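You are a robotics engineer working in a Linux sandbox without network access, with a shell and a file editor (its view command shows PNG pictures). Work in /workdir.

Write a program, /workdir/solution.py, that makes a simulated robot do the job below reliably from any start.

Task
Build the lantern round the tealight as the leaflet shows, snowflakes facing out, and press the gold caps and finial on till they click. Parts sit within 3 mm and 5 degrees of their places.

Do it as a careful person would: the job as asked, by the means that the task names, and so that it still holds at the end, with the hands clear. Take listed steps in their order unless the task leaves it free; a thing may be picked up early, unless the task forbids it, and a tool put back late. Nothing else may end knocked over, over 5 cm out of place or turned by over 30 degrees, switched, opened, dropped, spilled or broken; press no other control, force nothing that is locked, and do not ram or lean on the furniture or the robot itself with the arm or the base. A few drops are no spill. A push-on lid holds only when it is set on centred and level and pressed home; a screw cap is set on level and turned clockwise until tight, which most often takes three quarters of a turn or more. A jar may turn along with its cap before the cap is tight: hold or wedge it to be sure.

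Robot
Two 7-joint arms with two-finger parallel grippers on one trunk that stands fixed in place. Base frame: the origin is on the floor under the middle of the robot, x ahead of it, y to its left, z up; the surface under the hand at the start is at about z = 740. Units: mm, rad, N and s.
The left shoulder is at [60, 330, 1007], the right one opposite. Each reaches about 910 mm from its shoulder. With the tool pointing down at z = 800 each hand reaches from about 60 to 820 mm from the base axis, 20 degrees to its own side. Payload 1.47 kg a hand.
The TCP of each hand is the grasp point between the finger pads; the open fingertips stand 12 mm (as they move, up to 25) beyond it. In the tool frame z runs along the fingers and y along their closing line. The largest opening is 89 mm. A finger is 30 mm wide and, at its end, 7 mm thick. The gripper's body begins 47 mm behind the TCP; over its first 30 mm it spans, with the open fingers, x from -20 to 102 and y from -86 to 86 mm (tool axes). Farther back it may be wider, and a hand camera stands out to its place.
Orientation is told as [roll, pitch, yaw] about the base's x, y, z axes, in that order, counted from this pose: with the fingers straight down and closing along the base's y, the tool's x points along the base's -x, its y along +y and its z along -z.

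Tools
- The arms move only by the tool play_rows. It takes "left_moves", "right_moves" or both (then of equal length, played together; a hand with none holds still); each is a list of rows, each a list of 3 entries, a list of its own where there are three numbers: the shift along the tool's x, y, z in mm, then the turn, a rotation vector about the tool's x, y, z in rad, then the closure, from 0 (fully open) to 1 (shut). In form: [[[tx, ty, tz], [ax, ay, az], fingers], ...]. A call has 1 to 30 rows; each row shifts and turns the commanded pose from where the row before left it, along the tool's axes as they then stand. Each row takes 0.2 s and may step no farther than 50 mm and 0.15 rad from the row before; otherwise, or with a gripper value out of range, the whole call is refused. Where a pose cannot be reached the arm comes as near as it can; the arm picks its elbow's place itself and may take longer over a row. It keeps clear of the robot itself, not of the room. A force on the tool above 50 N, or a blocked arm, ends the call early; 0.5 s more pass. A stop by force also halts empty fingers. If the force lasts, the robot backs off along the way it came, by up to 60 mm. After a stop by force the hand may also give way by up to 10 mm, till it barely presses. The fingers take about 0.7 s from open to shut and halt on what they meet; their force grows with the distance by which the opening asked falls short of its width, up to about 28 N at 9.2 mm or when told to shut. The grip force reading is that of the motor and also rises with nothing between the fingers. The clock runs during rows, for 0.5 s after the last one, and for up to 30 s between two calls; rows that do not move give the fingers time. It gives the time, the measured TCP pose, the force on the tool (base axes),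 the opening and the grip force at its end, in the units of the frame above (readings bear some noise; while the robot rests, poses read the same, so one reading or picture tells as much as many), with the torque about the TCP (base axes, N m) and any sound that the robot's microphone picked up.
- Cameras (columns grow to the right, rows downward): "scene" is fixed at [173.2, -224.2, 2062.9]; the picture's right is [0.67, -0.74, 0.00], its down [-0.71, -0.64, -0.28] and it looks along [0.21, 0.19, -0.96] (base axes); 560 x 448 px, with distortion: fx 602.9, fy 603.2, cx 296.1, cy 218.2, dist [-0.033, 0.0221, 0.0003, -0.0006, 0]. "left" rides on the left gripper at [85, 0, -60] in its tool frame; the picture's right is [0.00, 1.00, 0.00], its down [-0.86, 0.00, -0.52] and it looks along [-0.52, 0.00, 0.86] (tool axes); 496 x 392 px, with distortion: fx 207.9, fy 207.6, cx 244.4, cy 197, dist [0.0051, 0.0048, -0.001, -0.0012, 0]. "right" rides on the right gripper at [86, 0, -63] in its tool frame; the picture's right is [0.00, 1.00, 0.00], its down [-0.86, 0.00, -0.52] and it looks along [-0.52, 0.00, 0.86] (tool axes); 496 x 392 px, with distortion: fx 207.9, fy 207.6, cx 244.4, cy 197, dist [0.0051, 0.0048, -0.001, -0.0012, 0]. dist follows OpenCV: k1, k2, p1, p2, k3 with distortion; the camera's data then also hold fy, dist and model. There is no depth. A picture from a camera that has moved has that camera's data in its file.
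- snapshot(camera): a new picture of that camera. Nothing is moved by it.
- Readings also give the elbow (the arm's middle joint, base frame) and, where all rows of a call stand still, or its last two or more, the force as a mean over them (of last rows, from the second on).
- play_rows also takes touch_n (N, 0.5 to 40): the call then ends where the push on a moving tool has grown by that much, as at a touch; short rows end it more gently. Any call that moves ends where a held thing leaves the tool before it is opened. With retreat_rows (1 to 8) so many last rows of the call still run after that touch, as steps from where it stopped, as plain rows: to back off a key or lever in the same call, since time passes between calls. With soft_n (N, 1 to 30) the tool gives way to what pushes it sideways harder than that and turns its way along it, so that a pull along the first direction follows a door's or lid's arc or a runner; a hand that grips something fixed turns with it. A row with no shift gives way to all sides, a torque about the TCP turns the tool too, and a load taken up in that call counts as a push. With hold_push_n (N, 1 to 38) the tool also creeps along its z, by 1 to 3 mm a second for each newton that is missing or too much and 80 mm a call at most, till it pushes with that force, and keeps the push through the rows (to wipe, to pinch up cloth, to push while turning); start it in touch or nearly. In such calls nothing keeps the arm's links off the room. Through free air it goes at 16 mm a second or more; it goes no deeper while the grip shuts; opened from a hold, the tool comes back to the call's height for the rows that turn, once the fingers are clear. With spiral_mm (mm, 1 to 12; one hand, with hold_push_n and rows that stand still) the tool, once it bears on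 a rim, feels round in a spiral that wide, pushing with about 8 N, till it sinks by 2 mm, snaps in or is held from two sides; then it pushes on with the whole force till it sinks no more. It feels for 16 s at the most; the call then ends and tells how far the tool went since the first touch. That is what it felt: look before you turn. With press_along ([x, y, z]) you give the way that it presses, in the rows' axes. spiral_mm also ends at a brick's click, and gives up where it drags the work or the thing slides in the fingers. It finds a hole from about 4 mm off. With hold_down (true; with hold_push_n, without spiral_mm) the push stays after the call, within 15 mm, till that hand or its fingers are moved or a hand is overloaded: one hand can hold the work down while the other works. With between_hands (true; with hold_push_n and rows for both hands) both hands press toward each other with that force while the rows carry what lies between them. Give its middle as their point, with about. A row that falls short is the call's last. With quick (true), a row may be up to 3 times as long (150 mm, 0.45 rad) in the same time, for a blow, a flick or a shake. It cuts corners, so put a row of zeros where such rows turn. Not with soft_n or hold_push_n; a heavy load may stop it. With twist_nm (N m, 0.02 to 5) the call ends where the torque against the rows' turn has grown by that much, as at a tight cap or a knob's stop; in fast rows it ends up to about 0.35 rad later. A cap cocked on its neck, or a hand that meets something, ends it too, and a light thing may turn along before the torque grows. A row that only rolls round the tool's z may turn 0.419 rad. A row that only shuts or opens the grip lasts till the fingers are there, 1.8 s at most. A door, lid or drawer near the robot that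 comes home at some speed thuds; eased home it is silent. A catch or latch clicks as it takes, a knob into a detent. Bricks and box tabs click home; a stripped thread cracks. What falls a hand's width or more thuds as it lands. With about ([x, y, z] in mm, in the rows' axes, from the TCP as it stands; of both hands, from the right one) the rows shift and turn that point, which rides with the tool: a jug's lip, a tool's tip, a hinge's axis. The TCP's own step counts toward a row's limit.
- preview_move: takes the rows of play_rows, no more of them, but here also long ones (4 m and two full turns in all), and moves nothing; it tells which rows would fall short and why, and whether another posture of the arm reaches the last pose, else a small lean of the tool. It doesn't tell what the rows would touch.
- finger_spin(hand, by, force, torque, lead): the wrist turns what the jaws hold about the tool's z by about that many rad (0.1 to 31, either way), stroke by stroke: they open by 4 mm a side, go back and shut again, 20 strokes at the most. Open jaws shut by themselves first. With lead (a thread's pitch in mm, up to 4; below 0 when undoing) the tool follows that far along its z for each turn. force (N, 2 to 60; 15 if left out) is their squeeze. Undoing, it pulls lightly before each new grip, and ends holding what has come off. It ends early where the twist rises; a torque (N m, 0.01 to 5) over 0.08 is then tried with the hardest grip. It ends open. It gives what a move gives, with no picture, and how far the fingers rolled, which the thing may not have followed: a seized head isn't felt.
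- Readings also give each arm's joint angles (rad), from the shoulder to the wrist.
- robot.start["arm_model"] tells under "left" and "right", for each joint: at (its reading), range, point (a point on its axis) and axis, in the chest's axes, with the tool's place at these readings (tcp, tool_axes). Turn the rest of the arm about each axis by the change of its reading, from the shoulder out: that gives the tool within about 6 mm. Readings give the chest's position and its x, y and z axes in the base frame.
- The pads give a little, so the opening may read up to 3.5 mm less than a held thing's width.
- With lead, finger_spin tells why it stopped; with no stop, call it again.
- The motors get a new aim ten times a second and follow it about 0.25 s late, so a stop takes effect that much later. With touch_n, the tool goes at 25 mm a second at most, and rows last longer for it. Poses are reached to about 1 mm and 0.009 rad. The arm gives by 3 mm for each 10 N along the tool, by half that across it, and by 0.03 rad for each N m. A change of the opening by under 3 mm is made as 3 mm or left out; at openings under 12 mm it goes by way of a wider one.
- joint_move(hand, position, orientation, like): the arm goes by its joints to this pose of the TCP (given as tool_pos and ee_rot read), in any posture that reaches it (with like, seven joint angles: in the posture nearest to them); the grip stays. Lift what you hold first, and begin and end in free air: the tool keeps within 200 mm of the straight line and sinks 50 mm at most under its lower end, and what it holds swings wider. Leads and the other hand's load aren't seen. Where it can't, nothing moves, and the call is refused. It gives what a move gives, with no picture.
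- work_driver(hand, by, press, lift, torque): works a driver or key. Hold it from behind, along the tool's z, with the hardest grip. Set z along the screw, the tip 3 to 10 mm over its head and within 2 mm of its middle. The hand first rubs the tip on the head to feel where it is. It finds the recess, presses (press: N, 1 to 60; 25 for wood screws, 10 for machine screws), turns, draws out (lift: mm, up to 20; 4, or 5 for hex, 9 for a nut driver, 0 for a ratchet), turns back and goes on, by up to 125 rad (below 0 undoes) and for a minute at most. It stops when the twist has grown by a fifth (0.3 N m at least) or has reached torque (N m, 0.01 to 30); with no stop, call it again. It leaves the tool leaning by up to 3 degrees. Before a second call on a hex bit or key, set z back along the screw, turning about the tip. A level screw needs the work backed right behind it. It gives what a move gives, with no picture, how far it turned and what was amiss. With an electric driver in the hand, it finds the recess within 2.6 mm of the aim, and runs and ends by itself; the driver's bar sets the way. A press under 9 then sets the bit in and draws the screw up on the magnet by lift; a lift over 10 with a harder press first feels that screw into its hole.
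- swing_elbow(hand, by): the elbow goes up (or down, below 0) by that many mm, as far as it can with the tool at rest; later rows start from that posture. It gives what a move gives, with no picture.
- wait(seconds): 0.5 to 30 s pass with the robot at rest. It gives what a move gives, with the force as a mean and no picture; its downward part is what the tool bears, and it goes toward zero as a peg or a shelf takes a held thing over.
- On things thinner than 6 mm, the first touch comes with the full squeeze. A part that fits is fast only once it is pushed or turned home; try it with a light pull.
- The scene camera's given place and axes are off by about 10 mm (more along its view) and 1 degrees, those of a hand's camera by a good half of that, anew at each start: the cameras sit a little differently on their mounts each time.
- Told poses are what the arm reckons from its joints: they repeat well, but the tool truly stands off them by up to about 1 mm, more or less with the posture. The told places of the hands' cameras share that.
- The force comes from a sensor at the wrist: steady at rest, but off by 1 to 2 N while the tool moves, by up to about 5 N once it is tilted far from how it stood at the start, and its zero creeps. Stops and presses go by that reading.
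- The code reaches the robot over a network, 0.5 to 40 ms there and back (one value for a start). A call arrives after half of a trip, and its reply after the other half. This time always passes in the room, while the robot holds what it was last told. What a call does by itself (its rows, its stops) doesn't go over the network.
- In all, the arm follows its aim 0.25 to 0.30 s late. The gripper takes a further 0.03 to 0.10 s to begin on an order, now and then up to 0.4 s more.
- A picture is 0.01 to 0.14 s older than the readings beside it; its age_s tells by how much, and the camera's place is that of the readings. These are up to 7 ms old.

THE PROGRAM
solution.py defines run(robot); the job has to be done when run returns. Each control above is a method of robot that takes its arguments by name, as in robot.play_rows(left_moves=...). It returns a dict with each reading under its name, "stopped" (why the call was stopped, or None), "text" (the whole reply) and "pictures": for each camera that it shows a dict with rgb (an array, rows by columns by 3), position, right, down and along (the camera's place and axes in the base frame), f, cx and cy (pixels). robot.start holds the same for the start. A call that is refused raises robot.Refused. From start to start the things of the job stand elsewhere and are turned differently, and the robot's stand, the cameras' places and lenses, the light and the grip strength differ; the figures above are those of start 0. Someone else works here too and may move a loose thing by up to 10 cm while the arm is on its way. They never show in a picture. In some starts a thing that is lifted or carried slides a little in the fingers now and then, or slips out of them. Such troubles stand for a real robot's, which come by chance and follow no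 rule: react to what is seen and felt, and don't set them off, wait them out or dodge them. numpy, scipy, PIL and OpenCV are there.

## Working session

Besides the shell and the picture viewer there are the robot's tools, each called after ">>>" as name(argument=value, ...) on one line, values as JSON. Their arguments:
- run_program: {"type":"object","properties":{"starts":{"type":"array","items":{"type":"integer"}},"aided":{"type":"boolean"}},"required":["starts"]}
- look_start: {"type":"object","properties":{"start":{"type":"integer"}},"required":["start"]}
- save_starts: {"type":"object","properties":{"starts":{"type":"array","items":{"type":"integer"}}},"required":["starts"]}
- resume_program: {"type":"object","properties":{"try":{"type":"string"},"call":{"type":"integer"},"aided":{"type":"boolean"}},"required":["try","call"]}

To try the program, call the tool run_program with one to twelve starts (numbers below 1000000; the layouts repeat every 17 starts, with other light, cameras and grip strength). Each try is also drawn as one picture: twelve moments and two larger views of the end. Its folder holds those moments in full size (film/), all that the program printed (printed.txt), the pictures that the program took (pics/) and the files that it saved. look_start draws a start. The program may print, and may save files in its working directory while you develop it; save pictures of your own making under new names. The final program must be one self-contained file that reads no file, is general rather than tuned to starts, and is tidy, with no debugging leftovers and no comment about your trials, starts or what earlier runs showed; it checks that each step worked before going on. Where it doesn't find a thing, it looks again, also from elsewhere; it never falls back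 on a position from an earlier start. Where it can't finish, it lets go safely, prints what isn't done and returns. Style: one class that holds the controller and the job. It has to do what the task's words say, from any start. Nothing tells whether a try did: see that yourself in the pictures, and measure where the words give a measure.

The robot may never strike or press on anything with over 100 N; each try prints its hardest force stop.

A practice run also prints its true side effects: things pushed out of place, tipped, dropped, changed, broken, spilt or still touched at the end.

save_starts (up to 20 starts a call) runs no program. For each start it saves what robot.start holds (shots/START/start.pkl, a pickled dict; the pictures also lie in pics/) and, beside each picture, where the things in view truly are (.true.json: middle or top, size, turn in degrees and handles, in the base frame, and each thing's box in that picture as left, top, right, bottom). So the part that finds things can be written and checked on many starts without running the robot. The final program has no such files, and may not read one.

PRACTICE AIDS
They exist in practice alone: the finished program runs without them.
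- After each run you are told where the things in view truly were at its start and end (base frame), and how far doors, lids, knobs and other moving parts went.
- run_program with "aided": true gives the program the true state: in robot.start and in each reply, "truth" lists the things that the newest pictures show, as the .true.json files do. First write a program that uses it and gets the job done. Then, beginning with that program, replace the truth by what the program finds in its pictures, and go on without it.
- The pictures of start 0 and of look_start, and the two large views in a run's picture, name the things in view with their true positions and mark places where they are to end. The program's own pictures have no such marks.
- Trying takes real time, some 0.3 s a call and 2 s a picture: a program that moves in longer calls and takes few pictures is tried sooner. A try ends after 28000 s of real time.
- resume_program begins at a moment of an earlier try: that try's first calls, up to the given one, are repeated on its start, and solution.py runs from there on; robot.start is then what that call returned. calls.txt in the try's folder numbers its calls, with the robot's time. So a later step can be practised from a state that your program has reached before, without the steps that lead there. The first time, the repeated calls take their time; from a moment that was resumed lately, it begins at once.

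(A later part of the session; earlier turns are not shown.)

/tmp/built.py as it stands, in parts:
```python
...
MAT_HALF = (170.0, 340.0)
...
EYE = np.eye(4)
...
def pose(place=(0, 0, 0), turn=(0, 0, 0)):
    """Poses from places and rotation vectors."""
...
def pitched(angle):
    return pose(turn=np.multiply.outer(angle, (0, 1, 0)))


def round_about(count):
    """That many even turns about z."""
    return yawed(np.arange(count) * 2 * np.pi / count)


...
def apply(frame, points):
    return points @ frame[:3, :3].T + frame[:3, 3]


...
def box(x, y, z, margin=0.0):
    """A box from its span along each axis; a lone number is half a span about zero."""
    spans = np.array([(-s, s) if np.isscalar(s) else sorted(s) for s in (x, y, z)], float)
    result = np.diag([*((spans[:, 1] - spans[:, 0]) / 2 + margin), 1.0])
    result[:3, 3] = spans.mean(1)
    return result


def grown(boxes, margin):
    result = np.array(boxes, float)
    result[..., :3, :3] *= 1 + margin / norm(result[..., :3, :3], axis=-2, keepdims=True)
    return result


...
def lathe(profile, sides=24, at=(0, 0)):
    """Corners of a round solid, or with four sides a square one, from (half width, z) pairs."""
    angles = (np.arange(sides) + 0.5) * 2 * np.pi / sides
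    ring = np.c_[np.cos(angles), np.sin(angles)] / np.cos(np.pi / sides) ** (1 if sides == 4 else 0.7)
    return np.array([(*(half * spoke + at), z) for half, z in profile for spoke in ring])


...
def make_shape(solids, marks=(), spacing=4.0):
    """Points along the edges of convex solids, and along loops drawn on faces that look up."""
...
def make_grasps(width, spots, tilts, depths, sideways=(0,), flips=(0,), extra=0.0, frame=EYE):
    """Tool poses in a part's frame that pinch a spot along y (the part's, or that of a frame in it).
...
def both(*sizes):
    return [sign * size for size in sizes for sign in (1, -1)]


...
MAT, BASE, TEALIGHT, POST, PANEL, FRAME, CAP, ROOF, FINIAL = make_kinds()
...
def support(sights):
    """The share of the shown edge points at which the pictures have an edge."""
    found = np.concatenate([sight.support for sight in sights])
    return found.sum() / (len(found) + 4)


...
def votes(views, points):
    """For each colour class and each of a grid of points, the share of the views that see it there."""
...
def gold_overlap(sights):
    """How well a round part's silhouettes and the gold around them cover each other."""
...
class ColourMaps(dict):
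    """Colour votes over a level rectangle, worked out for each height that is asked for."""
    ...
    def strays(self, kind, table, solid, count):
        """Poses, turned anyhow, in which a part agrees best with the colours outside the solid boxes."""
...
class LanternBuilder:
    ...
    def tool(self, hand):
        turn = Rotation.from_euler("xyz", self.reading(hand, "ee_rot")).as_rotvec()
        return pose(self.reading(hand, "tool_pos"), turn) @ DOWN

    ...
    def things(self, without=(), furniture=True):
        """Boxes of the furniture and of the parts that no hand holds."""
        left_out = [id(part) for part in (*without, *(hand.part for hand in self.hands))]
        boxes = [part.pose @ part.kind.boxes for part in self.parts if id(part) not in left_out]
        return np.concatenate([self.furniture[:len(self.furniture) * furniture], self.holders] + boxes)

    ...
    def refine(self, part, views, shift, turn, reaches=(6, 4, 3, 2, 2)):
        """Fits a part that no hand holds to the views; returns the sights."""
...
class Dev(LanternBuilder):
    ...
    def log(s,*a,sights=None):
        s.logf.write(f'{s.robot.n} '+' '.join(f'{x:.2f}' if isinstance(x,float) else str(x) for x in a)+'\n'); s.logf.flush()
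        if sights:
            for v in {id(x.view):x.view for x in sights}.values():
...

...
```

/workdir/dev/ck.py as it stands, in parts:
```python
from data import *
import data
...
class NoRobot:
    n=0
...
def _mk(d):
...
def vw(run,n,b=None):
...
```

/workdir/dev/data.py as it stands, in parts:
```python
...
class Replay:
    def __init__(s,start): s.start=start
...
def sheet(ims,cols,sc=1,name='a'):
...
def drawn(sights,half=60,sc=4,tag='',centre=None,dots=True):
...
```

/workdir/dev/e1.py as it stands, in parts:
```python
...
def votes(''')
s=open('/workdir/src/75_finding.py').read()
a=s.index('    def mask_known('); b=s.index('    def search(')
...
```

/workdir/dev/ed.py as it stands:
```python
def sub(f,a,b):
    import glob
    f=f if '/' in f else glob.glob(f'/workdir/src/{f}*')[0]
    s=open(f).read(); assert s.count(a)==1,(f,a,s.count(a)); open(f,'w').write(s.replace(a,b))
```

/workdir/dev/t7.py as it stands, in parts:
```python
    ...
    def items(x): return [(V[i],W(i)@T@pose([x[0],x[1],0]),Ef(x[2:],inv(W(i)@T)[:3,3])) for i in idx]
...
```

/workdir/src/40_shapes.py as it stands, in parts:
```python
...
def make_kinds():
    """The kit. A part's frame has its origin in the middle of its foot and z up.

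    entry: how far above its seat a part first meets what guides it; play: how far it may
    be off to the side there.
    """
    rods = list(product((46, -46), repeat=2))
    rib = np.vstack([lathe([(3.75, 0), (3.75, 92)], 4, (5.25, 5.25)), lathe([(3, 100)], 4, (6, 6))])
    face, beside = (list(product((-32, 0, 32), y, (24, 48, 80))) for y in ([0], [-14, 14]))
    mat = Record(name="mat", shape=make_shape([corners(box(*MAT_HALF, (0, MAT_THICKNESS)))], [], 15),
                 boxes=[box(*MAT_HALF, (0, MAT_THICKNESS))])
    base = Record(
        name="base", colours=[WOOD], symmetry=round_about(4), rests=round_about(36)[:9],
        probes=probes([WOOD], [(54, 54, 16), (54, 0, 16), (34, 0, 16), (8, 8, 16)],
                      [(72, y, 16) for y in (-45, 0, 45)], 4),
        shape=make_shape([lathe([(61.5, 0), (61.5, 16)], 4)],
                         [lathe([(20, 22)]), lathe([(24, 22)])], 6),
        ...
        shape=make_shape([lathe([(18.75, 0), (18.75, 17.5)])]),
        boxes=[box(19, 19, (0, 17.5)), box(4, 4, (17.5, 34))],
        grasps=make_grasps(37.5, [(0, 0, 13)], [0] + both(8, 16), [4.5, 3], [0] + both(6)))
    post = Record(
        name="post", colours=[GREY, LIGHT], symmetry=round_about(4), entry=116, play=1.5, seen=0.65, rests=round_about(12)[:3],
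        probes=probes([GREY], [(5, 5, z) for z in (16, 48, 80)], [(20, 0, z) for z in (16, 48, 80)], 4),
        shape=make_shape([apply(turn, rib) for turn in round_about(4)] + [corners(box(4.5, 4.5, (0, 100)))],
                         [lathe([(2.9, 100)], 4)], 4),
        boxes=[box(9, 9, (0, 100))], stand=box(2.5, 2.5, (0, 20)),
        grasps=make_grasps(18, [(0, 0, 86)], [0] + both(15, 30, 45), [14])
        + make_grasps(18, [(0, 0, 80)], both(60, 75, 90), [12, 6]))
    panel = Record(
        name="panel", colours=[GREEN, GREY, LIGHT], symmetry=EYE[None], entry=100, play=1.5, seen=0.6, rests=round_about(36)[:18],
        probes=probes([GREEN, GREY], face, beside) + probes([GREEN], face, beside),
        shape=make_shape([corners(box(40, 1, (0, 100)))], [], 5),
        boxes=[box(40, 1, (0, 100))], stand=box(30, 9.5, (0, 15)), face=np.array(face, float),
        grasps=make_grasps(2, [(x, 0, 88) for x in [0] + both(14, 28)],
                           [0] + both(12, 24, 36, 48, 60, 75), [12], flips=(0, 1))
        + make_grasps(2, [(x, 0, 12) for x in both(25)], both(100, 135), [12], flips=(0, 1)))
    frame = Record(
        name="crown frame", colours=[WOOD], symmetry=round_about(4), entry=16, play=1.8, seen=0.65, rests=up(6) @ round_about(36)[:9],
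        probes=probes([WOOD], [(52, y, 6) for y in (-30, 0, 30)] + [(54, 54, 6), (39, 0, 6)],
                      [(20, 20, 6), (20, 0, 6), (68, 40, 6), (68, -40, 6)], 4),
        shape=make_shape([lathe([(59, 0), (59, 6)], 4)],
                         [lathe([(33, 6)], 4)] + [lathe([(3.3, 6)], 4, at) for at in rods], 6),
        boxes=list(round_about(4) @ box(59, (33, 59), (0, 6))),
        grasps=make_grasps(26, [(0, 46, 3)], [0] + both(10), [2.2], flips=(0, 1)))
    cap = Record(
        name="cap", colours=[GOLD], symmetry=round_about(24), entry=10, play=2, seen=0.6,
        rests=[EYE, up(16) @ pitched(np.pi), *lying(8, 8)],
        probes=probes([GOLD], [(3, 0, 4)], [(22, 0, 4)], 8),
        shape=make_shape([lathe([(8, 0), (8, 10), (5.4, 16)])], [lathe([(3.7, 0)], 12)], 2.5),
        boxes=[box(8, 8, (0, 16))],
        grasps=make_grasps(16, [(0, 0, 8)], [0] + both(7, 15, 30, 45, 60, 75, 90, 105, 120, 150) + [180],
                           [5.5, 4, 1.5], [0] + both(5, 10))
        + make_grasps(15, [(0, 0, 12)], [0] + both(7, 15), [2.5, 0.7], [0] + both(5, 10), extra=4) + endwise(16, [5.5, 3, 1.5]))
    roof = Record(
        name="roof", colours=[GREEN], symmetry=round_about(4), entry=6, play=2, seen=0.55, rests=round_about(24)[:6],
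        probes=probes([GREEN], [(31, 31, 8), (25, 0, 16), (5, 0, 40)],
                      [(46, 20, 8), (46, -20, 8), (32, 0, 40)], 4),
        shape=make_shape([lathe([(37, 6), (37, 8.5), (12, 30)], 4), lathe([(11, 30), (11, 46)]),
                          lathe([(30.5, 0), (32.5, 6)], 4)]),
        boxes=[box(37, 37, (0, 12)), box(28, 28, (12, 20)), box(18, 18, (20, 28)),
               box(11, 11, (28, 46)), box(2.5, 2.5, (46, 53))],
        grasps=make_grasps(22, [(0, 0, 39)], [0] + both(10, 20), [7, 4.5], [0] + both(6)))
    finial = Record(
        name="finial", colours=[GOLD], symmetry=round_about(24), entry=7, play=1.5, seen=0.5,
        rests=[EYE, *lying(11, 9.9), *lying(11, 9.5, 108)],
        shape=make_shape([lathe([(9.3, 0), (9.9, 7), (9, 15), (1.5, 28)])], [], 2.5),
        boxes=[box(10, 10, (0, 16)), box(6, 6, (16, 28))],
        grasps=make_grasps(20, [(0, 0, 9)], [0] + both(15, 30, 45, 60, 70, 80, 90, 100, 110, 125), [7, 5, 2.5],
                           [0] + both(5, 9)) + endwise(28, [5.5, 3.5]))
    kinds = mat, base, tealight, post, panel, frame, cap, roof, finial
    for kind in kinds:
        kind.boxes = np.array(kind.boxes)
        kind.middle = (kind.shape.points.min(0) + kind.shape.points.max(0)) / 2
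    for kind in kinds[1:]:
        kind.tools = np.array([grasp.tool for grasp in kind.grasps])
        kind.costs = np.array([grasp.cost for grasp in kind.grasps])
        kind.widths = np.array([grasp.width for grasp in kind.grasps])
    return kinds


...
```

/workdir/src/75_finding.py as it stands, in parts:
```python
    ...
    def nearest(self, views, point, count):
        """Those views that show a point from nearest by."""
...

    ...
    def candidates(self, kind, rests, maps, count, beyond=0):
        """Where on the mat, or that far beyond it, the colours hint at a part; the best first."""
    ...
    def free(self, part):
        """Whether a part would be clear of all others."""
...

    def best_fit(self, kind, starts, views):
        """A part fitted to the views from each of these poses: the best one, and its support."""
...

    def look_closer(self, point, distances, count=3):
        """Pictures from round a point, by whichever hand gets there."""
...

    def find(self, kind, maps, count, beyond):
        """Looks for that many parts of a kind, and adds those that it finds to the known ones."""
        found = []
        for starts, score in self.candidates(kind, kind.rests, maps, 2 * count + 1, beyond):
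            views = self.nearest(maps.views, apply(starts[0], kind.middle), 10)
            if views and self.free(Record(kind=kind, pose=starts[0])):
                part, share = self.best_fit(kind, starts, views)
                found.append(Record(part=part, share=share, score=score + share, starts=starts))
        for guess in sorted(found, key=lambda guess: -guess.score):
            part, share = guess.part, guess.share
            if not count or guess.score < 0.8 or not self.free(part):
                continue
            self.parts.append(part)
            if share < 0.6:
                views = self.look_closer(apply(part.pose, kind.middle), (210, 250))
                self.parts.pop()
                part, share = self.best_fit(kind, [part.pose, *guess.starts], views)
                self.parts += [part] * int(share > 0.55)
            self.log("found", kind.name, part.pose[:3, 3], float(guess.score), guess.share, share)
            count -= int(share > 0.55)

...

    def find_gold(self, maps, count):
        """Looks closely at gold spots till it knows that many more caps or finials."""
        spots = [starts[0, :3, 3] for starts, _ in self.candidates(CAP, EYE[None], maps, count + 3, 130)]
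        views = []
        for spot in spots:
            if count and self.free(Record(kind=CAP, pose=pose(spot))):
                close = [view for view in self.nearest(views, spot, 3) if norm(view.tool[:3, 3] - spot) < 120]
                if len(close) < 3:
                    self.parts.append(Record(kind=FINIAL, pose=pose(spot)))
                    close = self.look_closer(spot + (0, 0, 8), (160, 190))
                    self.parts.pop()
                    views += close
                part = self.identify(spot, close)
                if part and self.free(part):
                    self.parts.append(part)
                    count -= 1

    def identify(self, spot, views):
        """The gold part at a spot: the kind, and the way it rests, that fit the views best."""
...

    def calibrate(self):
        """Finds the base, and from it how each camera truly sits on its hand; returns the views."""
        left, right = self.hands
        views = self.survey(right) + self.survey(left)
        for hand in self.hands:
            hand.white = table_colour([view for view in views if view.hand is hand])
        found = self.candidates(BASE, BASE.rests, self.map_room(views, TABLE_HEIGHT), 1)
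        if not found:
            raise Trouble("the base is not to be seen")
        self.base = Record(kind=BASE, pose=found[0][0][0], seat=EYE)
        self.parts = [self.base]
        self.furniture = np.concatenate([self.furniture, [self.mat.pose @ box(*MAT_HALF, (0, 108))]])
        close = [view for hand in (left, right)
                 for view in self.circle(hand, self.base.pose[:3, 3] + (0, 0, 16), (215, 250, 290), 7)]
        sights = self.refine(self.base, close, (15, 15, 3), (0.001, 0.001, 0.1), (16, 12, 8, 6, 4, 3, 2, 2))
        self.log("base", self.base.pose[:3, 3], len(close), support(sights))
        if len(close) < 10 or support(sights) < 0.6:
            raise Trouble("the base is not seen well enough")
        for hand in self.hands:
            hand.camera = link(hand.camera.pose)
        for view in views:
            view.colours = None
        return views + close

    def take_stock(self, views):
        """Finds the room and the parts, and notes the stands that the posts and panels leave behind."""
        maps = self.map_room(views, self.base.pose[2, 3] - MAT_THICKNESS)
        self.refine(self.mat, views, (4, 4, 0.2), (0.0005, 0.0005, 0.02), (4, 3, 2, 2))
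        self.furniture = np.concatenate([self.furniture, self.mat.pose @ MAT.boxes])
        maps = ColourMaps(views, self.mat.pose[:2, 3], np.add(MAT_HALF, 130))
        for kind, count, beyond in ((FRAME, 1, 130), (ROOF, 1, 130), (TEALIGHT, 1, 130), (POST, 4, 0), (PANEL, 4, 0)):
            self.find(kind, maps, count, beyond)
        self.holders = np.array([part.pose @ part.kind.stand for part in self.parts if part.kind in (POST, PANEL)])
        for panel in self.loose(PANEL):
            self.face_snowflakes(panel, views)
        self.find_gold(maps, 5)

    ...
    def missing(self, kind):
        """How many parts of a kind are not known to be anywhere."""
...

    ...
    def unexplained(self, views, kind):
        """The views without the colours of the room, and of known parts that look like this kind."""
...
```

```bash
cd /workdir/dev; cat > /tmp/e.py <<'EOF'
import sys; sys.path.insert(0,'/workdir/dev')
from ed import sub
sub('40','''shape=make_shape([lathe([(18.75, 0), (18.75, 17.5)])]),
        boxes=[box(19, 19, (0, 17.5)), box(4, 4, (17.5, 34))],
        grasps=make_grasps(37.5, [(0, 0, 13)], [0] + both(8, 16), [4.5, 3], [0] + both(6)))''',
'''shape=make_shape([lathe([(19, 0), (19, 16)], 48)]),
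        boxes=[box(19, 19, (0, 16)), box(4, 4, (16, 34))],
        grasps=make_grasps(38, [(0, 0, 12.5)], [0] + both(8, 16), [4.5, 3], [0] + both(6)))''')
sub('50','return counts / (counts[1:].sum(0) + 0.5)','return counts / (counts[1:].sum(0) + doubt)')
sub('50','def votes(views, points):','def votes(views, points, doubt=0.5):')
sub('50','''    def __init__(self, views, middle, half):
        self.views = views''','''    def __init__(self, views, middle, half, doubt=0.5):
        self.views, self.doubt = views, doubt''')
sub('50','votes(self.views, self.grid + (0, 0, height))','votes(self.views, self.grid + (0, 0, height), self.doubt)')
EOF
python /tmp/e.py; cat data.py plan.py mock.py truth.py ov.py; ls /workdir/runs; ls /workdir/runs/020_start13*/vw | head -80 | tr '\n' ' '
```

```text
from mock import *
import cv2
from PIL import Image
class Replay:
    def __init__(s,start): s.start=start
    def snapshot(s,camera): return {'pictures':{camera:s.pic}}
def replay(path,cls='LanternBuilder'):
    d=pickle.load(open(glob.glob(f'/workdir/runs/{path}')[0]+'/data.pkl','rb'))
    r=Replay(d['start']); b=G[cls](r); views=[]
    for v in d['views']:
        b.state=v['state']; r.pic=v['pic']; w=b.look(b.hands[v['hand']=='right']); w.rgb=v['pic']['rgb']; w.raw=v; views.append(w)
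    return b,views,d
def sheet(ims,cols,sc=1,name='a'):
    ims=[cv2.resize(i,None,fx=sc,fy=sc,interpolation=cv2.INTER_CUBIC if sc>1 else cv2.INTER_AREA) if sc!=1 else i for i in ims]
    H=max(i.shape[0] for i in ims);W=max(i.shape[1] for i in ims)
    ims=[np.pad(i,((0,H-i.shape[0]),(0,W-i.shape[1]),(0,0))) for i in ims]
    while len(ims)%cols: ims.append(np.zeros_like(ims[0]))
    Image.fromarray(np.vstack([np.hstack(ims[i:i+cols]) for i in range(0,len(ims),cols)])).save(f'/workdir/pics/{name}.png')
def drawn(sights,half=60,sc=4,tag='',centre=None,dots=True):
    v=sights[0].view; U=[];S=[]
    for s in sights:
        T=G['chained'](s.chain); sh=G['outline'](v,s.shape,T,s.covers)
        U.append(G['project'](v,G['apply'](T,s.shape.points[sh]))); sup=getattr(s,'support',[])
        S.append(sup if len(sup)==len(sh) else np.zeros(len(sh),bool))
    s=sights[0]; c=G['project'](v,G['apply'](G['chained'](s.chain),s.shape.points)).mean(0) if centre is None else np.array(centre)
    c=np.clip(np.round(c),0,[495,391]).astype(int); U=np.vstack(U); S=np.hstack(S)
    im=np.pad((255*v.image.clip(0,1)**(0.75/2.2)).astype(np.uint8),((half,half),(half,half),(0,0)))[c[1]:c[1]+2*half,c[0]:c[0]+2*half]
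    im=cv2.resize(im,None,fx=sc,fy=sc,interpolation=cv2.INTER_CUBIC)
    if dots:
      for u,ok in zip((U-c+half+0.5)*sc-0.5,S): cv2.circle(im,tuple(np.round(u*16).astype(int).tolist()),14,(0,255,0) if ok else (255,0,0),-1,cv2.LINE_AA,4)
    cv2.putText(im,str(tag),(4,14),0,0.45,(255,255,0),1)
    return im
def runof(k): return ('010' if k<2 else '011' if k<10 else '012')+f'_start{k}'
def calibrated(k):
    b,views,d=replay(runof(k)); c=pickle.load(open('/workdir/dev/cals.pkl','rb'))[k]
    for h,T in zip(b.hands,c): h.camera.pose=h.camera.prior=T; h.camera.sigma=h.camera.sigma*0
    return b,views,d
def oldviews(run):
    b,_,d=calibrated(0); out=[]
    for s in pickle.load(open(glob.glob(f'/workdir/runs/{run}*')[0]+'/shots.pkl','rb')):
        if s['cam']=='scene': out.append(None); continue
        b.state=s['read']; b.robot.pic=s['pic']; v=b.look(b.hands[s['cam']=='right']); v.rgb=s['pic']['rgb']; out.append(v)
    return b,out,d
# kinematic dry run of the whole job on true layouts
from data import *
import time,sys,warnings
warnings.simplefilter('ignore')
load('truth.py'); globals().update({k:v for k,v in G.items() if not k.startswith('__')})
np.set_printoptions(precision=1)
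def world(k):
    b0,views,d=calibrated(k)
    try: fur,mat=pickle.load(open(f'/tmp/fur{k}.pkl','rb'))
    except Exception:
        for h in b0.hands: h.white=table_colour([v for v in views[:8] if v.hand is h])
        b0.map_room(views,740); b0.refine(b0.mat,views,(4,4,0.2),(0.0005,0.0005,0.02),(4,3,2,2))
        fur,mat=np.concatenate([b0.furniture,b0.mat.pose@MAT.boxes]),b0.mat.pose; pickle.dump((fur,mat),open(f'/tmp/fur{k}.pkl','wb'))
    r=Mock(k); b=LanternBuilder(r); truth_world(b,d['truth']); b.furniture=fur; b.mat=Record(kind=MAT,pose=mat)
    b.holders=np.array([p.pose@p.kind.stand for p in b.parts if p.kind in(POST,PANEL)])
    for p in b.parts:
        if p.kind is FINIAL: p.pose=p.pose@up(0)
    b.look=lambda h:None; b.sight_part=lambda *a:True
    b.measure=lambda h,v:Record(base=b.base.pose,sure=True)
    g=b.grasp
    def grasp(h,p,hold,w,*a):
        r.minw[h.name]=w; return g(h,p,hold,w,*a)
    b.grasp=grasp
    def press(h,goal,c): return True
    b.press=press; b.checkpoint=lambda t:0
    r.st['stopped']=None
    def lose(p):
        t=p.pose; tilt=np.arccos(np.clip(t[2,2],-1,1)); hd=np.arctan2(t[1,2],t[0,2])
        p.pose=pose((*t[:2,3],748))@(p.kind.rests[0] if tilt<0.7 else yawed(hd)@up(p.kind.widths[0]/2)@pitched(np.pi/2)@up(-p.kind.middle[2]))
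    b.lose=lose; b.locate_base=lambda:b.log('set down')
    return b,r
if __name__=='__main__':
  for k in map(int,sys.argv[1:]):
    b,r=world(k); t0=time.time(); L=[]
    def log(*a,**kw):
        if a[0]=='choice': L.append(f"{a[1][:3]}{a[2][0].upper()}{a[3]:.0f}"+'*'*bool(a[-1]))
        elif a[0] in('set down','hand over'): L.append(a[0].replace(' ',''))
        elif a[0]=='TROUBLE' and (not L or L[-1]!=f'[{a[1]}]'): L.append(f'[{a[1]}]')
    b.log=log
    try: b.build()
    except Trouble as t: L.append('FAILED')
    print(k,' '.join(L),f"t{r.st['time']:.0f} cpu{time.time()-t0:.0f}",flush=True)
import pickle,glob,json,numpy as np
np.set_printoptions(precision=2,suppress=True,linewidth=200)
G={}
def load(*extra):
    src=''.join(open(f).read() for f in sorted(glob.glob('/workdir/src/*.py')))+''.join(open('/workdir/dev/'+e).read() for e in extra)
    open('/tmp/built.py','w').write(src)
    exec(compile(src,'/tmp/built.py','exec'),G); return G
class Mock:
    class Refused(Exception): pass
    def __init__(s,k):
        s.start=pickle.load(open(f'/workdir/shots/{k}/start.pkl','rb')); s.st=dict(s.start); s.st.pop('pictures')
        s.arm={h:G['make_arm'](s.start['arm_model'][h],s.start) for h in('left','right')}
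        s.T={h:G['pose'](s.st[h+'_tool_pos'],G['Rotation'].from_euler('xyz',s.st[h+'_ee_rot']).as_rotvec())@G['DOWN'] for h in s.arm}
        s.minw={'left':0,'right':0}
    def play_rows(s,**k):
        for h in s.arm:
            rows=k.get(h+'_moves')
            if not rows: continue
            assert len(rows)<=30
            for t,r,g in rows:
                assert np.linalg.norm(t)<=50 and np.linalg.norm(r)<=0.15,(t,r)
                s.T[h]=s.T[h]@G['pose'](t,r); s.st['time']+=0.2
            s.st['time']+=0.5
            s.st[h+'_grip_width']=max(88.8*(1-g),s.minw[h]); s.st[h+'_tool_pos']=s.T[h][:3,3].tolist()
            s.st[h+'_ee_rot']=G['Rotation'].from_matrix((s.T[h]@G['DOWN'])[:3,:3]).as_euler('xyz').tolist()
            q,c=G['postures'](s.arm[h],s.T[h][None]); s.st[h+'_joint angles']=q[0].tolist(); s.st[h+'_elbow']=G['forward'](s.arm[h],q)[1][0,3].tolist()
        s.st=dict(s.st); return s.st
    def preview_move(s,**k): return {'text':'ok'}
    def swing_elbow(s,**k): return s.st

KINDS={'battery tealight':TEALIGHT,'grooved post':POST,'snowflake panel':PANEL,'crown frame':FRAME,'lantern roof':ROOF,'corner cap':CAP,'pointed finial':FINIAL}
HEIGHT={'tealight':34,'post':100,'panel':100,'crown frame':6,'roof':53,'cap':16,'finial':28}
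def truth_parts(things):
    parts=[]
    for t in things:
        k=KINDS.get(t['name'])
        if k is None: continue
        yaw=np.radians(t['yaw'])+(np.pi if k is PANEL else 0); tilt=np.radians(t['tilt']) if t['tilt']>20 else 0
        T=pose(t['centre'])@yawed(yaw)@pitched(tilt)@up(-HEIGHT[k.name]/2)
        if not tilt and k is not FRAME: T[2,3]=t['foot_top_z'][0]
        parts.append(Record(kind=k,pose=T,seat=None,tried=[]))
    return parts
def truth_world(b,things):
    b.parts=truth_parts(things)
    posts=[p for p in b.parts if p.kind is POST]
    roof=[p for p in b.parts if p.kind is ROOF]
    c=np.array([posts[0].pose[0,3]+155,max(p.pose[1,3] for p in posts)-300]) if len(posts)==4 else roof[0].pose[:2,3]+(-45,290)
    b.base=Record(kind=BASE,pose=pose((*c,748)),seat=EYE); b.parts.append(b.base)
    B=b.base.pose
    b.furniture=np.concatenate([b.furniture,[B@box((-207,125),(-337,339),(-8,0)),B@pose((165,0,-8))@pitched(0.52)@box((0,100),400,(0,310))]])
    b.holders=np.array([p.pose@box(30,6,(0,12)) for p in b.parts if p.kind is PANEL])
import sys,glob,cv2,numpy as np
d=sorted(glob.glob(f'/workdir/runs/{sys.argv[1]}*'))[-1]; a,b=int(sys.argv[2]),int(sys.argv[3]); cols=int(sys.argv[4]) if len(sys.argv)>4 else 4
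ims=[cv2.imread(f) for f in sorted(glob.glob(d+'/ov/*.png')) if a<=int(f.split('/')[-1][:4])<=b]
cols=min(cols,len(ims))
while len(ims)%cols: ims.append(ims[0]*0)
cv2.imwrite('/workdir/pics/a.png',np.vstack([np.hstack(ims[i:i+cols]) for i in range(0,len(ims),cols)])); print(len(ims))
002_start0
003_start0
004_start0
005_start0
006_start0
007_start0
008_start0
009_start0
010_start0
010_start1
011_start2
011_start3
011_start4
011_start5
011_start6
011_start7
011_start8
011_start9
012_start10
012_start11
012_start12
012_start13
012_start14
012_start15
012_start16
013_start0
014_start0
015_start0
016_start0
017_start0
018_start0
019_start0
020_start13
020_start16
10.pkl 104.pkl 106.pkl 108.pkl 110.pkl 113.pkl 115.pkl 117.pkl 119.pkl 122.pkl 124.pkl 126.pkl 128.pkl 13.pkl 132.pkl 134.pkl 136.pkl 138.pkl 142.pkl 144.pkl 146.pkl 148.pkl 15.pkl 151.pkl 153.pkl 158.pkl 169.pkl 17.pkl 171.pkl 173.pkl 175.pkl 178.pkl 180.pkl 182.pkl 184.pkl 188.pkl 19.pkl 190.pkl 192.pkl 194.pkl 198.pkl 200.pkl 202.pkl 204.pkl 207.pkl 209.pkl 21.pkl 213.pkl 227.pkl 229.pkl 23.pkl 231.pkl 233.pkl 236.pkl 238.pkl 240.pkl 242.pkl 246.pkl 248.pkl 25.pkl 250.pkl 252.pkl 256.pkl 258.pkl 260.pkl 262.pkl 264.pkl 267.pkl 269.pkl 27.pkl 272.pkl 274.pkl 278.pkl 29.pkl 292.pkl 294.pkl 296.pkl 298.pkl 301.pkl 303.pkl 
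```

```bash
cd /workdir/dev; cat > /tmp/e.py <<'EOF'
import sys; sys.path.insert(0,'/workdir/dev')
from ed import sub
s=open('/workdir/src/75_finding.py').read()
a=s.index('    def find_gold(self'); b=s.index('    def calibrate(self')
s=s[:a]+'''    def identify(self, guesses, views, shift, turn):
        """Of guesses of a kind and a pose, the one that fits the views best: its score and the part."""
        def trial(kind, start, reaches):
            part = Record(kind=kind, pose=start, seat=None, tried=[])
            sights = self.refine(part, views, shift, turn, reaches)
            score = support(sights)
            return (score + 2 * gold_overlap(sights)) / 2.55 if kind in (CAP, FINIAL) else score, part, sights

        if not views:
            return 0, None
        trials = sorted((trial(kind, start, (6, 4, 3)) for kind, start in guesses), key=lambda t: -t[0])
        trials = sorted((trial(part.kind, part.pose, (3, 2, 2)) for _, part, _ in trials[:8]), key=lambda t: -t[0])
        self.log("identify", apply(trials[0][1].pose, trials[0][1].kind.middle), *[f"{p.kind.name[:3]}{np.degrees(np.arccos(p.pose[2,2].clip(-1,1))):.0f}/{np.degrees(np.arctan2(p.pose[1,2],p.pose[0,2])):.0f}:{s:.2f}" for s, p, _ in trials], sights=trials[0][2])
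        return trials[0][:2]

    def look_over(self, part, distances, count=3):
        """Close pictures of what may be a part, taken so as to keep clear of it."""
        self.parts.append(part)
        views = self.look_closer(apply(part.pose, part.kind.middle), distances, count)
        self.parts.pop()
        return views

    def find_gold(self, maps):
        """Looks closely at the gold spots on the mat and round it till no cap or finial is missing."""
        views = []
        for starts, _ in self.candidates(CAP, EYE[None], maps, self.missing(CAP) + self.missing(FINIAL) + 3, 130):
            spot = Record(kind=CAP, pose=starts[0])
            if self.missing(CAP) + self.missing(FINIAL) > 0 and self.free(spot):
                place = spot.pose[:3, 3]
                close = [view for view in self.nearest(views, place, 3) if norm(view.tool[:3, 3] - place) < 120]
                if len(close) < 3:
                    close = self.look_over(spot, (160, 190))
                    views += close
                guesses = [(kind, spot.pose @ rest) for kind in (CAP, FINIAL) for rest in kind.rests]
                score, part = self.identify(guesses, close, (3, 3, 0.4), (0.02, 0.02, 0.25))
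                if score > 0.55 and self.free(part):
                    self.parts.append(part)

    def find_fallen(self, kind, maps):
        """Looks for a part that has fallen, and may lie anyhow and on top of other things."""
        found = []
        for starts, agreement in maps.strays(kind, self.mat.pose[2, 3], grown(self.things(), 1), 8):
            views = self.nearest(maps.views, apply(starts[0], kind.middle), 6)
            score, part = self.identify([(kind, start) for start in starts], views, 4, 0.15)
            found += [(score + agreement, part)] * (score > 0.3)
        for _, part in sorted(found, key=lambda guess: -guess[0])[:3]:
            views = self.look_over(part, np.add((150, 190), 1.2 * norm(kind.middle - kind.shape.points, axis=1).max()), 4)
            middle = pose(kind.middle)
            turned = part.pose @ middle @ kind.lookalikes @ inv(middle)
            score, part = self.identify([(kind, start) for start in turned], views, 3, 0.15)
            if score > 0.55:
                self.parts.append(part)
                return

'''+s[b:]
s=s.replace("self.find_gold(maps, 5)","self.find_gold(maps)")
s=s.replace('''            self.parts.append(part)
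            if share < 0.6:
                views = self.look_closer(apply(part.pose, kind.middle), (210, 250))
                self.parts.pop()
                part, share = self.best_fit(kind, [part.pose, *guess.starts], views)
                self.parts += [part] * int(share > 0.55)
''','''            if share < 0.6:
                part, share = self.best_fit(kind, [part.pose, *guess.starts], self.look_over(part, (210, 250)))
            self.parts += [part] * int(share > 0.55)
''')
s=s.replace("self.holders = np.array([part.pose @ part.kind.stand for part in self.parts if part.kind in (POST, PANEL)])",
"self.holders = np.concatenate([self.holders] + [part.pose @ part.kind.stand for part in self.parts\n                                                        if part.kind in (POST, PANEL, FRAME)])")
open('/workdir/src/75_finding.py','w').write(s)
sub('40','stand=box(2.5, 2.5, (0, 20)),','stand=[box(2.5, 2.5, (0, 20))],\n        lookalikes=(round_about(16)[:4, None] @ flips).reshape(-1, 4, 4),')
sub('40','stand=box(30, 9.5, (0, 15)), face','stand=[box(30, 9.5, (0, 15))], lookalikes=pitched([0, np.pi / 2]), face')
sub('40','''boxes=list(round_about(4) @ box(59, (33, 59), (0, 6))),''','''boxes=round_about(4) @ box(59, (33, 59), (0, 6)), stand=round_about(4) @ box(50, (42, 50), (-6, -1.5)),
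        lookalikes=round_about(24)[:6],''')
sub('40','boxes=[box(19, 19, (0, 16)), box(4, 4, (16, 34))],','boxes=[box(19, 19, (0, 16)), box(4, 4, (16, 34))], lookalikes=flips,')
sub('40','boxes=[box(8, 8, (0, 16))],','boxes=[box(8, 8, (0, 16))], lookalikes=anyhow,')
sub('40','boxes=[box(10, 10, (0, 16)), box(6, 6, (16, 28))],','boxes=[box(10, 10, (0, 16)), box(6, 6, (16, 28))], lookalikes=anyhow,')
sub('40','box(11, 11, (28, 46)), box(2.5, 2.5, (46, 53))],','box(11, 11, (28, 46)), box(2.5, 2.5, (46, 53))], lookalikes=anyhow,')
sub('40','''    rods = list(product((46, -46), repeat=2))
''','''    rods = list(product((46, -46), repeat=2))
    flips, anyhow = pitched([0, np.pi]), pose(turn=Rotation.create_group("I").as_rotvec())
''')
EOF
python /tmp/e.py; cat > t14.py <<'EOF'
from ck import *
import time
b,v=vw('020_start13',104); b.leaflet=b.furniture[3]
sets={'close':[vw('020_start13',n,b)[1] for n in (104,106,108,110)],'survey':[vw('020_start13',n,b)[1] for n in (113,115,117,119,122,124,126,128)]}
b.log=lambda *a,**k:(print(*a),L.append(k.get('sights')))
for name,views in sets.items():
  for doubt in (1.5,):
    L=[]; t=time.time()
    maps=ColourMaps(b.unexplained(views,POST),b.mat.pose[:2,3],np.add(MAT_HALF,130),doubt)
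    st=maps.strays(POST,740,grown(b.things(),1),8); print(name,doubt,[(apply(s[0],POST.middle),round(a,2)) for s,a in st])
    b.look_over=lambda p,d,c: sets['close']
    n=len(b.parts); b.find_fallen(POST,maps); print(time.time()-t,[p.pose for p in b.parts[n:]]); del b.parts[n:]
sheet([drawn([s],tag=s.view.n,half=50) for s in L[-1]],2)
EOF
python t14.py
```

```text
close 1.5 [(array([ 700.5, -103.7,  785.9]), np.float64(0.57)), (array([ 727.4, -120.5,  773.9]), np.float64(0.55)), (array([ 814.6, -255.9,  887.9]), np.float64(0.47)), (array([677.8, -91.9, 793.8]), np.float64(0.46)), (array([ 900.8, -345.6,  864. ]), np.float64(0.44)), (array([ 909.4, -396.4,  858.5]), np.float64(0.44)), (array([ 832.8, -273.8,  883. ]), np.float64(0.44)), (array([ 909.6, -422.6,  857.2]), np.float64(0.44))]
identify [ 704.2 -106.1  784.4] pos96/-24:0.66 pos84/156:0.63 pos84/156:0.60 pos87/-23:0.59 pos96/-24:0.52 pos91/-30:0.40Traceback (most recent call last):
  File "/workdir/dev/t14.py", line 12, in <module>
    n=len(b.parts); b.find_fallen(POST,maps); print(time.time()-t,[p.pose for p in b.parts[n:]]); del b.parts[n:]
                    ~~~~~~~~~~~~~^^^^^^^^^^^
  File "/tmp/built.py", line 1176, in find_fallen
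    found += [(score + agreement, part)] * (score > 0.3)
             ~~~~~~~~~~~~~~~~~~~~~~~~~~~~^~~~~~~~~~~~~~~
TypeError: can't multiply sequence by non-int of type 'numpy.bool'
```

```bash
cd /workdir/dev; sed -i 's/found += \[(score + agreement, part)\] \* (score > 0.3)/found += [(score + agreement, part)] * int(score > 0.3)/' ../src/75_finding.py; python t14.py
```

```text
close 1.5 [(array([ 700.5, -103.7,  785.9]), np.float64(0.57)), (array([ 727.4, -120.5,  773.9]), np.float64(0.55)), (array([ 814.6, -255.9,  887.9]), np.float64(0.47)), (array([677.8, -91.9, 793.8]), np.float64(0.46)), (array([ 900.8, -345.6,  864. ]), np.float64(0.44)), (array([ 909.4, -396.4,  858.5]), np.float64(0.44)), (array([ 832.8, -273.8,  883. ]), np.float64(0.44)), (array([ 909.6, -422.6,  857.2]), np.float64(0.44))]
identify [ 704.2 -106.1  784.4] pos96/-24:0.66 pos84/156:0.63 pos84/156:0.60 pos87/-23:0.59 pos96/-24:0.52 pos91/-30:0.40
identify [ 727.8 -118.2  775. ] pos70/153:0.53 pos67/153:0.52 pos64/153:0.51 pos64/153:0.50 pos46/148:0.48 pos41/146:0.45
identify [ 913.7 -389.6  856.9] pos78/95:0.46 pos94/-77:0.44 pos91/-87:0.42 pos90/-95:0.41 pos90/-91:0.41 pos91/-87:0.40
identify [ 804.2 -249.7  887.3] pos100/-56:0.42 pos100/-56:0.35 pos98/-39:0.32 pos79/115:0.32 pos100/-57:0.31
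identify [ 895.1 -332.1  862.5] pos79/122:0.42 pos75/155:0.39 pos85/158:0.37 pos92/-6:0.31 pos79/-179:0.31 pos96/-10:0.22
identify [ 829.6 -297.2  884.6] pos87/99:0.43 pos101/-56:0.38 pos100/-67:0.32 pos82/145:0.30 pos81/152:0.29 pos81/149:0.25
identify [ 861.9 -331.9  870.3] pos78/78:0.42 pos83/151:0.35 pos96/-23:0.34 pos95/-22:0.33 pos82/159:0.27 pos82/153:0.26
identify [ 855.6 -300.5  876.1] pos84/154:0.39 pos85/141:0.39 pos99/-65:0.37 pos100/-67:0.32 pos82/145:0.30 pos81/152:0.29
identify [ 704. -106.  784.] pos84/156:0.72 pos84/156:0.66 pos96/-24:0.64 pos96/-24:0.61 pos96/-24:0.57 pos84/156:0.54 pos84/156:0.52 pos97/-24:0.51
7.981003761291504 [array([[   0.4,   -0.1,   -0.9,  749.3],
       [   0.9,   -0. ,    0.4, -126.5],
       [  -0.1,   -1. ,    0.1,  779. ],
       [   0. ,    0. ,    0. ,    1. ]])]
survey 1.5 [(array([ 702.7, -102.4,  779.1]), np.float64(0.59)), (array([355.7,  13.4, 925.9]), np.float64(0.59)), (array([357.9, -15.9, 928.1]), np.float64(0.58)), (array([ 725.4, -117.3,  774.2]), np.float64(0.58)), (array([330.4,  -2.3, 928.9]), np.float64(0.57)), (array([ 358.7, -581.9,  750.7]), np.float64(0.56)), (array([329.1,  -7. , 898.4]), np.float64(0.56)), (array([ 331. , -583.1,  777.9]), np.float64(0.54))]
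identify [ 706.4 -104.   782.4] pos85/156:0.61 pos84/156:0.59 pos96/-24:0.59 pos96/-24:0.58 pos97/-24:0.53 pos74/160:0.49
identify [352.1   4.3 928.8] pos89/-13:0.18 pos93/178:0.16 pos88/28:0.16 pos87/14:0.15 pos96/-145:0.15 pos94/-161:0.14
identify [362.1 -13.3 929.9] pos90/22:0.19 pos83/24:0.19 pos93/2:0.16 pos93/-170:0.16 pos87/-0:0.16 pos88/-176:0.16
identify [ 705.7 -104.5  780.4] pos84/155:0.61 pos96/-24:0.52 pos92/-25:0.50 pos85/150:0.49 pos75/158:0.49 pos134/-14:0.37
identify [326.6 -13.3 915.1] pos121/-86:0.16 pos88/89:0.16 pos125/-81:0.15 pos95/93:0.15 pos88/85:0.14 pos90/95:0.14
identify [321.1  33.9 891.3] pos175/170:0.24 pos164/-120:0.19 pos153/101:0.19 pos33/-87:0.18 pos23/93:0.17 pos148/82:0.12
identify [ 359.9 -579.6  750.2] pos115/-0:0.30 pos112/-1:0.30 pos65/180:0.28 pos112/-1:0.28 pos108/-7:0.22 pos51/-11:0.20
identify [383.9  10.8 932.5] pos84/-84:0.33 pos91/-91:0.25 pos88/-1:0.19 pos89/-13:0.18 pos88/28:0.16 pos107/160:0.15
identify [ 704.9 -106.   779.6] pos84/156:0.74 pos98/-25:0.64 pos85/156:0.53 pos96/-24:0.53 pos84/156:0.51 pos96/-24:0.50 pos83/155:0.49 pos96/-24:0.49
15.309759616851807 [array([[   0.4,   -0.1,   -0.9,  750.3],
       [   0.9,   -0. ,    0.4, -126.4],
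       [  -0.1,   -1. ,    0.1,  774.6],
       [   0. ,    0. ,    0. ,    1. ]])]
```

View /workdir/pics/a.png

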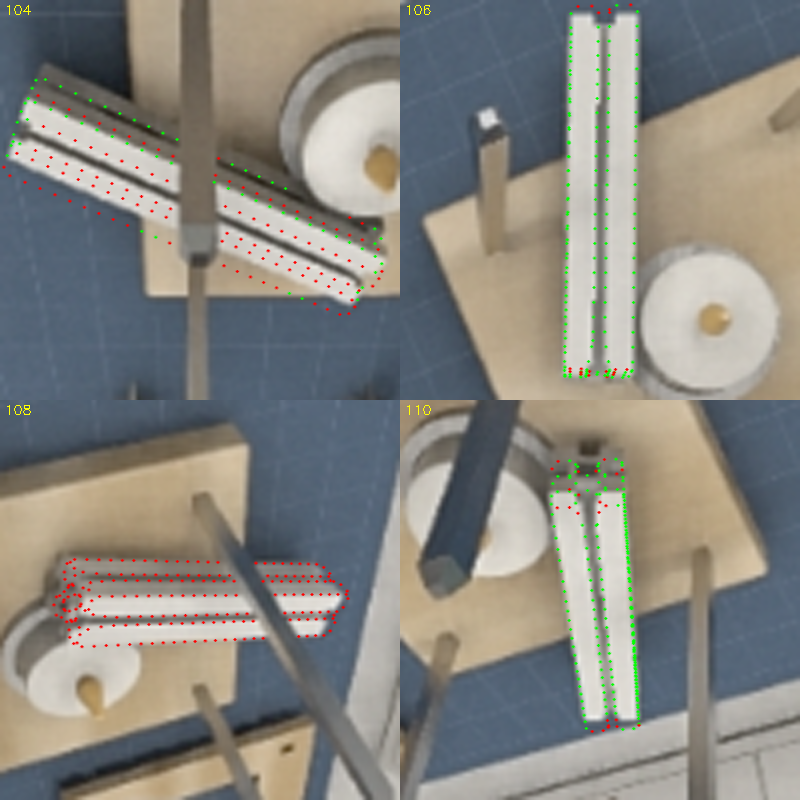

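```bash
cd /workdir/dev; cat > /tmp/e.py <<'EOF'
import sys; sys.path.insert(0,'/workdir/dev')
from ed import sub
sub('75','''            views = self.look_over(part, np.add((150, 190), 1.2 * norm(kind.middle - kind.shape.points, axis=1).max()), 4)
            middle = pose(kind.middle)
            turned = part.pose @ middle @ kind.lookalikes @ inv(middle)
            score, part = self.identify([(kind, start) for start in turned], views, 3, 0.15)
            if score > 0.55:
                self.parts.append(part)
                return
''','''            views = self.look_over(part, np.add((150, 190), 1.2 * kind.radius), 4)
            for jolt in (0, 3, 3, 2, 0) if views else ():
                turns = [EYE] * 24 if jolt else kind.lookalikes
                steps = chance.normal(size=(2, len(turns), 3)) * jolt
                turns = [EYE, *(pose(steps[0], steps[1] / kind.radius) @ turns)]
                starts = part.pose @ pose(kind.middle) @ turns @ pose(-kind.middle)
                score, part = self.identify([(kind, start) for start in starts], views, 3, 0.15)
            if views and score > 0.6:
                self.parts.append(part)
                return
''')
sub('75','''        found = []
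        for starts, agreement in''','''        found, chance = [], np.random.default_rng(0)
        for starts, agreement in''')
sub('40','''kind.shape.points.max(0)) / 2
''','''kind.shape.points.max(0)) / 2
        kind.radius = norm(kind.shape.points - kind.middle, axis=1).max()
''')
EOF
python /tmp/e.py; python t14.py | cut -c1-170 | grep -v "^identify \[ *[389]"
```

```text
close 1.5 [(array([ 700.5, -103.7,  785.9]), np.float64(0.57)), (array([ 727.4, -120.5,  773.9]), np.float64(0.55)), (array([ 814.6, -255.9,  887.9]), np.float64(0.47)), 
identify [ 704.2 -106.1  784.4] pos96/-24:0.66 pos84/156:0.63 pos84/156:0.60 pos87/-23:0.59 pos96/-24:0.52 pos91/-30:0.40
identify [ 727.8 -118.2  775. ] pos70/153:0.53 pos67/153:0.52 pos64/153:0.51 pos64/153:0.50 pos46/148:0.48 pos41/146:0.45
identify [ 704. -106.  784.] pos84/156:0.72 pos84/156:0.66 pos96/-24:0.64 pos96/-24:0.64 pos96/-24:0.61 pos84/156:0.54 pos84/156:0.52 pos97/-24:0.51
identify [ 703.5 -106.8  776.2] pos84/156:0.91 pos84/156:0.91 pos84/156:0.80 pos84/156:0.77 pos84/156:0.72 pos84/156:0.72 pos84/156:0.71 pos81/155:0.68
identify [ 703.5 -106.8  776.3] pos84/156:0.92 pos84/156:0.91 pos84/156:0.91 pos84/156:0.91 pos84/156:0.91 pos84/156:0.91 pos84/156:0.91 pos84/156:0.80
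identify [ 703.5 -106.8  776.2] pos84/156:0.91 pos84/156:0.91 pos84/156:0.91 pos84/156:0.91 pos84/156:0.91 pos84/156:0.91 pos84/156:0.91 pos84/156:0.91
identify [ 703.5 -106.8  776.2] pos84/156:0.91 pos84/156:0.91 pos84/156:0.91 pos84/156:0.91 pos96/-24:0.90 pos96/-24:0.89 pos84/156:0.57 pos96/-24:0.57
14.411690950393677 [array([[   0.4,   -0.1,   -0.9,  748.8],
       [   0.9,   -0. ,    0.4, -127.3],
       [  -0.1,   -1. ,    0.1,  771.2],
       [   0. ,    0. ,    0. ,    1. ]])]
survey 1.5 [(array([ 702.7, -102.4,  779.1]), np.float64(0.59)), (array([355.7,  13.4, 925.9]), np.float64(0.59)), (array([357.9, -15.9, 928.1]), np.float64(0.58)), (arra
identify [ 706.4 -104.   782.4] pos85/156:0.61 pos84/156:0.59 pos96/-24:0.59 pos96/-24:0.58 pos97/-24:0.53 pos74/160:0.49
identify [ 705.7 -104.5  780.4] pos84/155:0.61 pos96/-24:0.52 pos92/-25:0.50 pos85/150:0.49 pos75/158:0.49 pos134/-14:0.37
identify [ 704.9 -106.   779.6] pos84/156:0.74 pos98/-25:0.64 pos85/156:0.53 pos85/156:0.53 pos96/-24:0.53 pos96/-24:0.50 pos83/155:0.49 pos96/-24:0.49
identify [ 703.4 -106.8  776.3] pos84/156:0.92 pos84/156:0.91 pos84/156:0.91 pos84/156:0.80 pos84/156:0.80 pos84/156:0.79 pos84/156:0.79 pos84/156:0.78
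identify [ 703.5 -106.8  776.3] pos84/156:0.91 pos84/156:0.91 pos84/156:0.91 pos84/156:0.91 pos84/156:0.91 pos84/156:0.91 pos84/156:0.91 pos84/156:0.80
identify [ 703.5 -106.8  776.2] pos84/156:0.91 pos84/156:0.91 pos84/156:0.91 pos84/156:0.91 pos84/156:0.91 pos84/156:0.91 pos84/156:0.91 pos84/156:0.91
identify [ 703.5 -106.8  776.2] pos84/156:0.91 pos84/156:0.91 pos84/156:0.91 pos84/156:0.91 pos96/-24:0.89 pos96/-24:0.89 pos84/156:0.57 pos96/-24:0.57
14.797745704650879 [array([[   0.4,   -0.1,   -0.9,  748.8],
       [   0.9,   -0. ,    0.4, -127.3],
       [  -0.1,   -1. ,    0.1,  771.2],
       [   0. ,    0. ,    0. ,    1. ]])]
```

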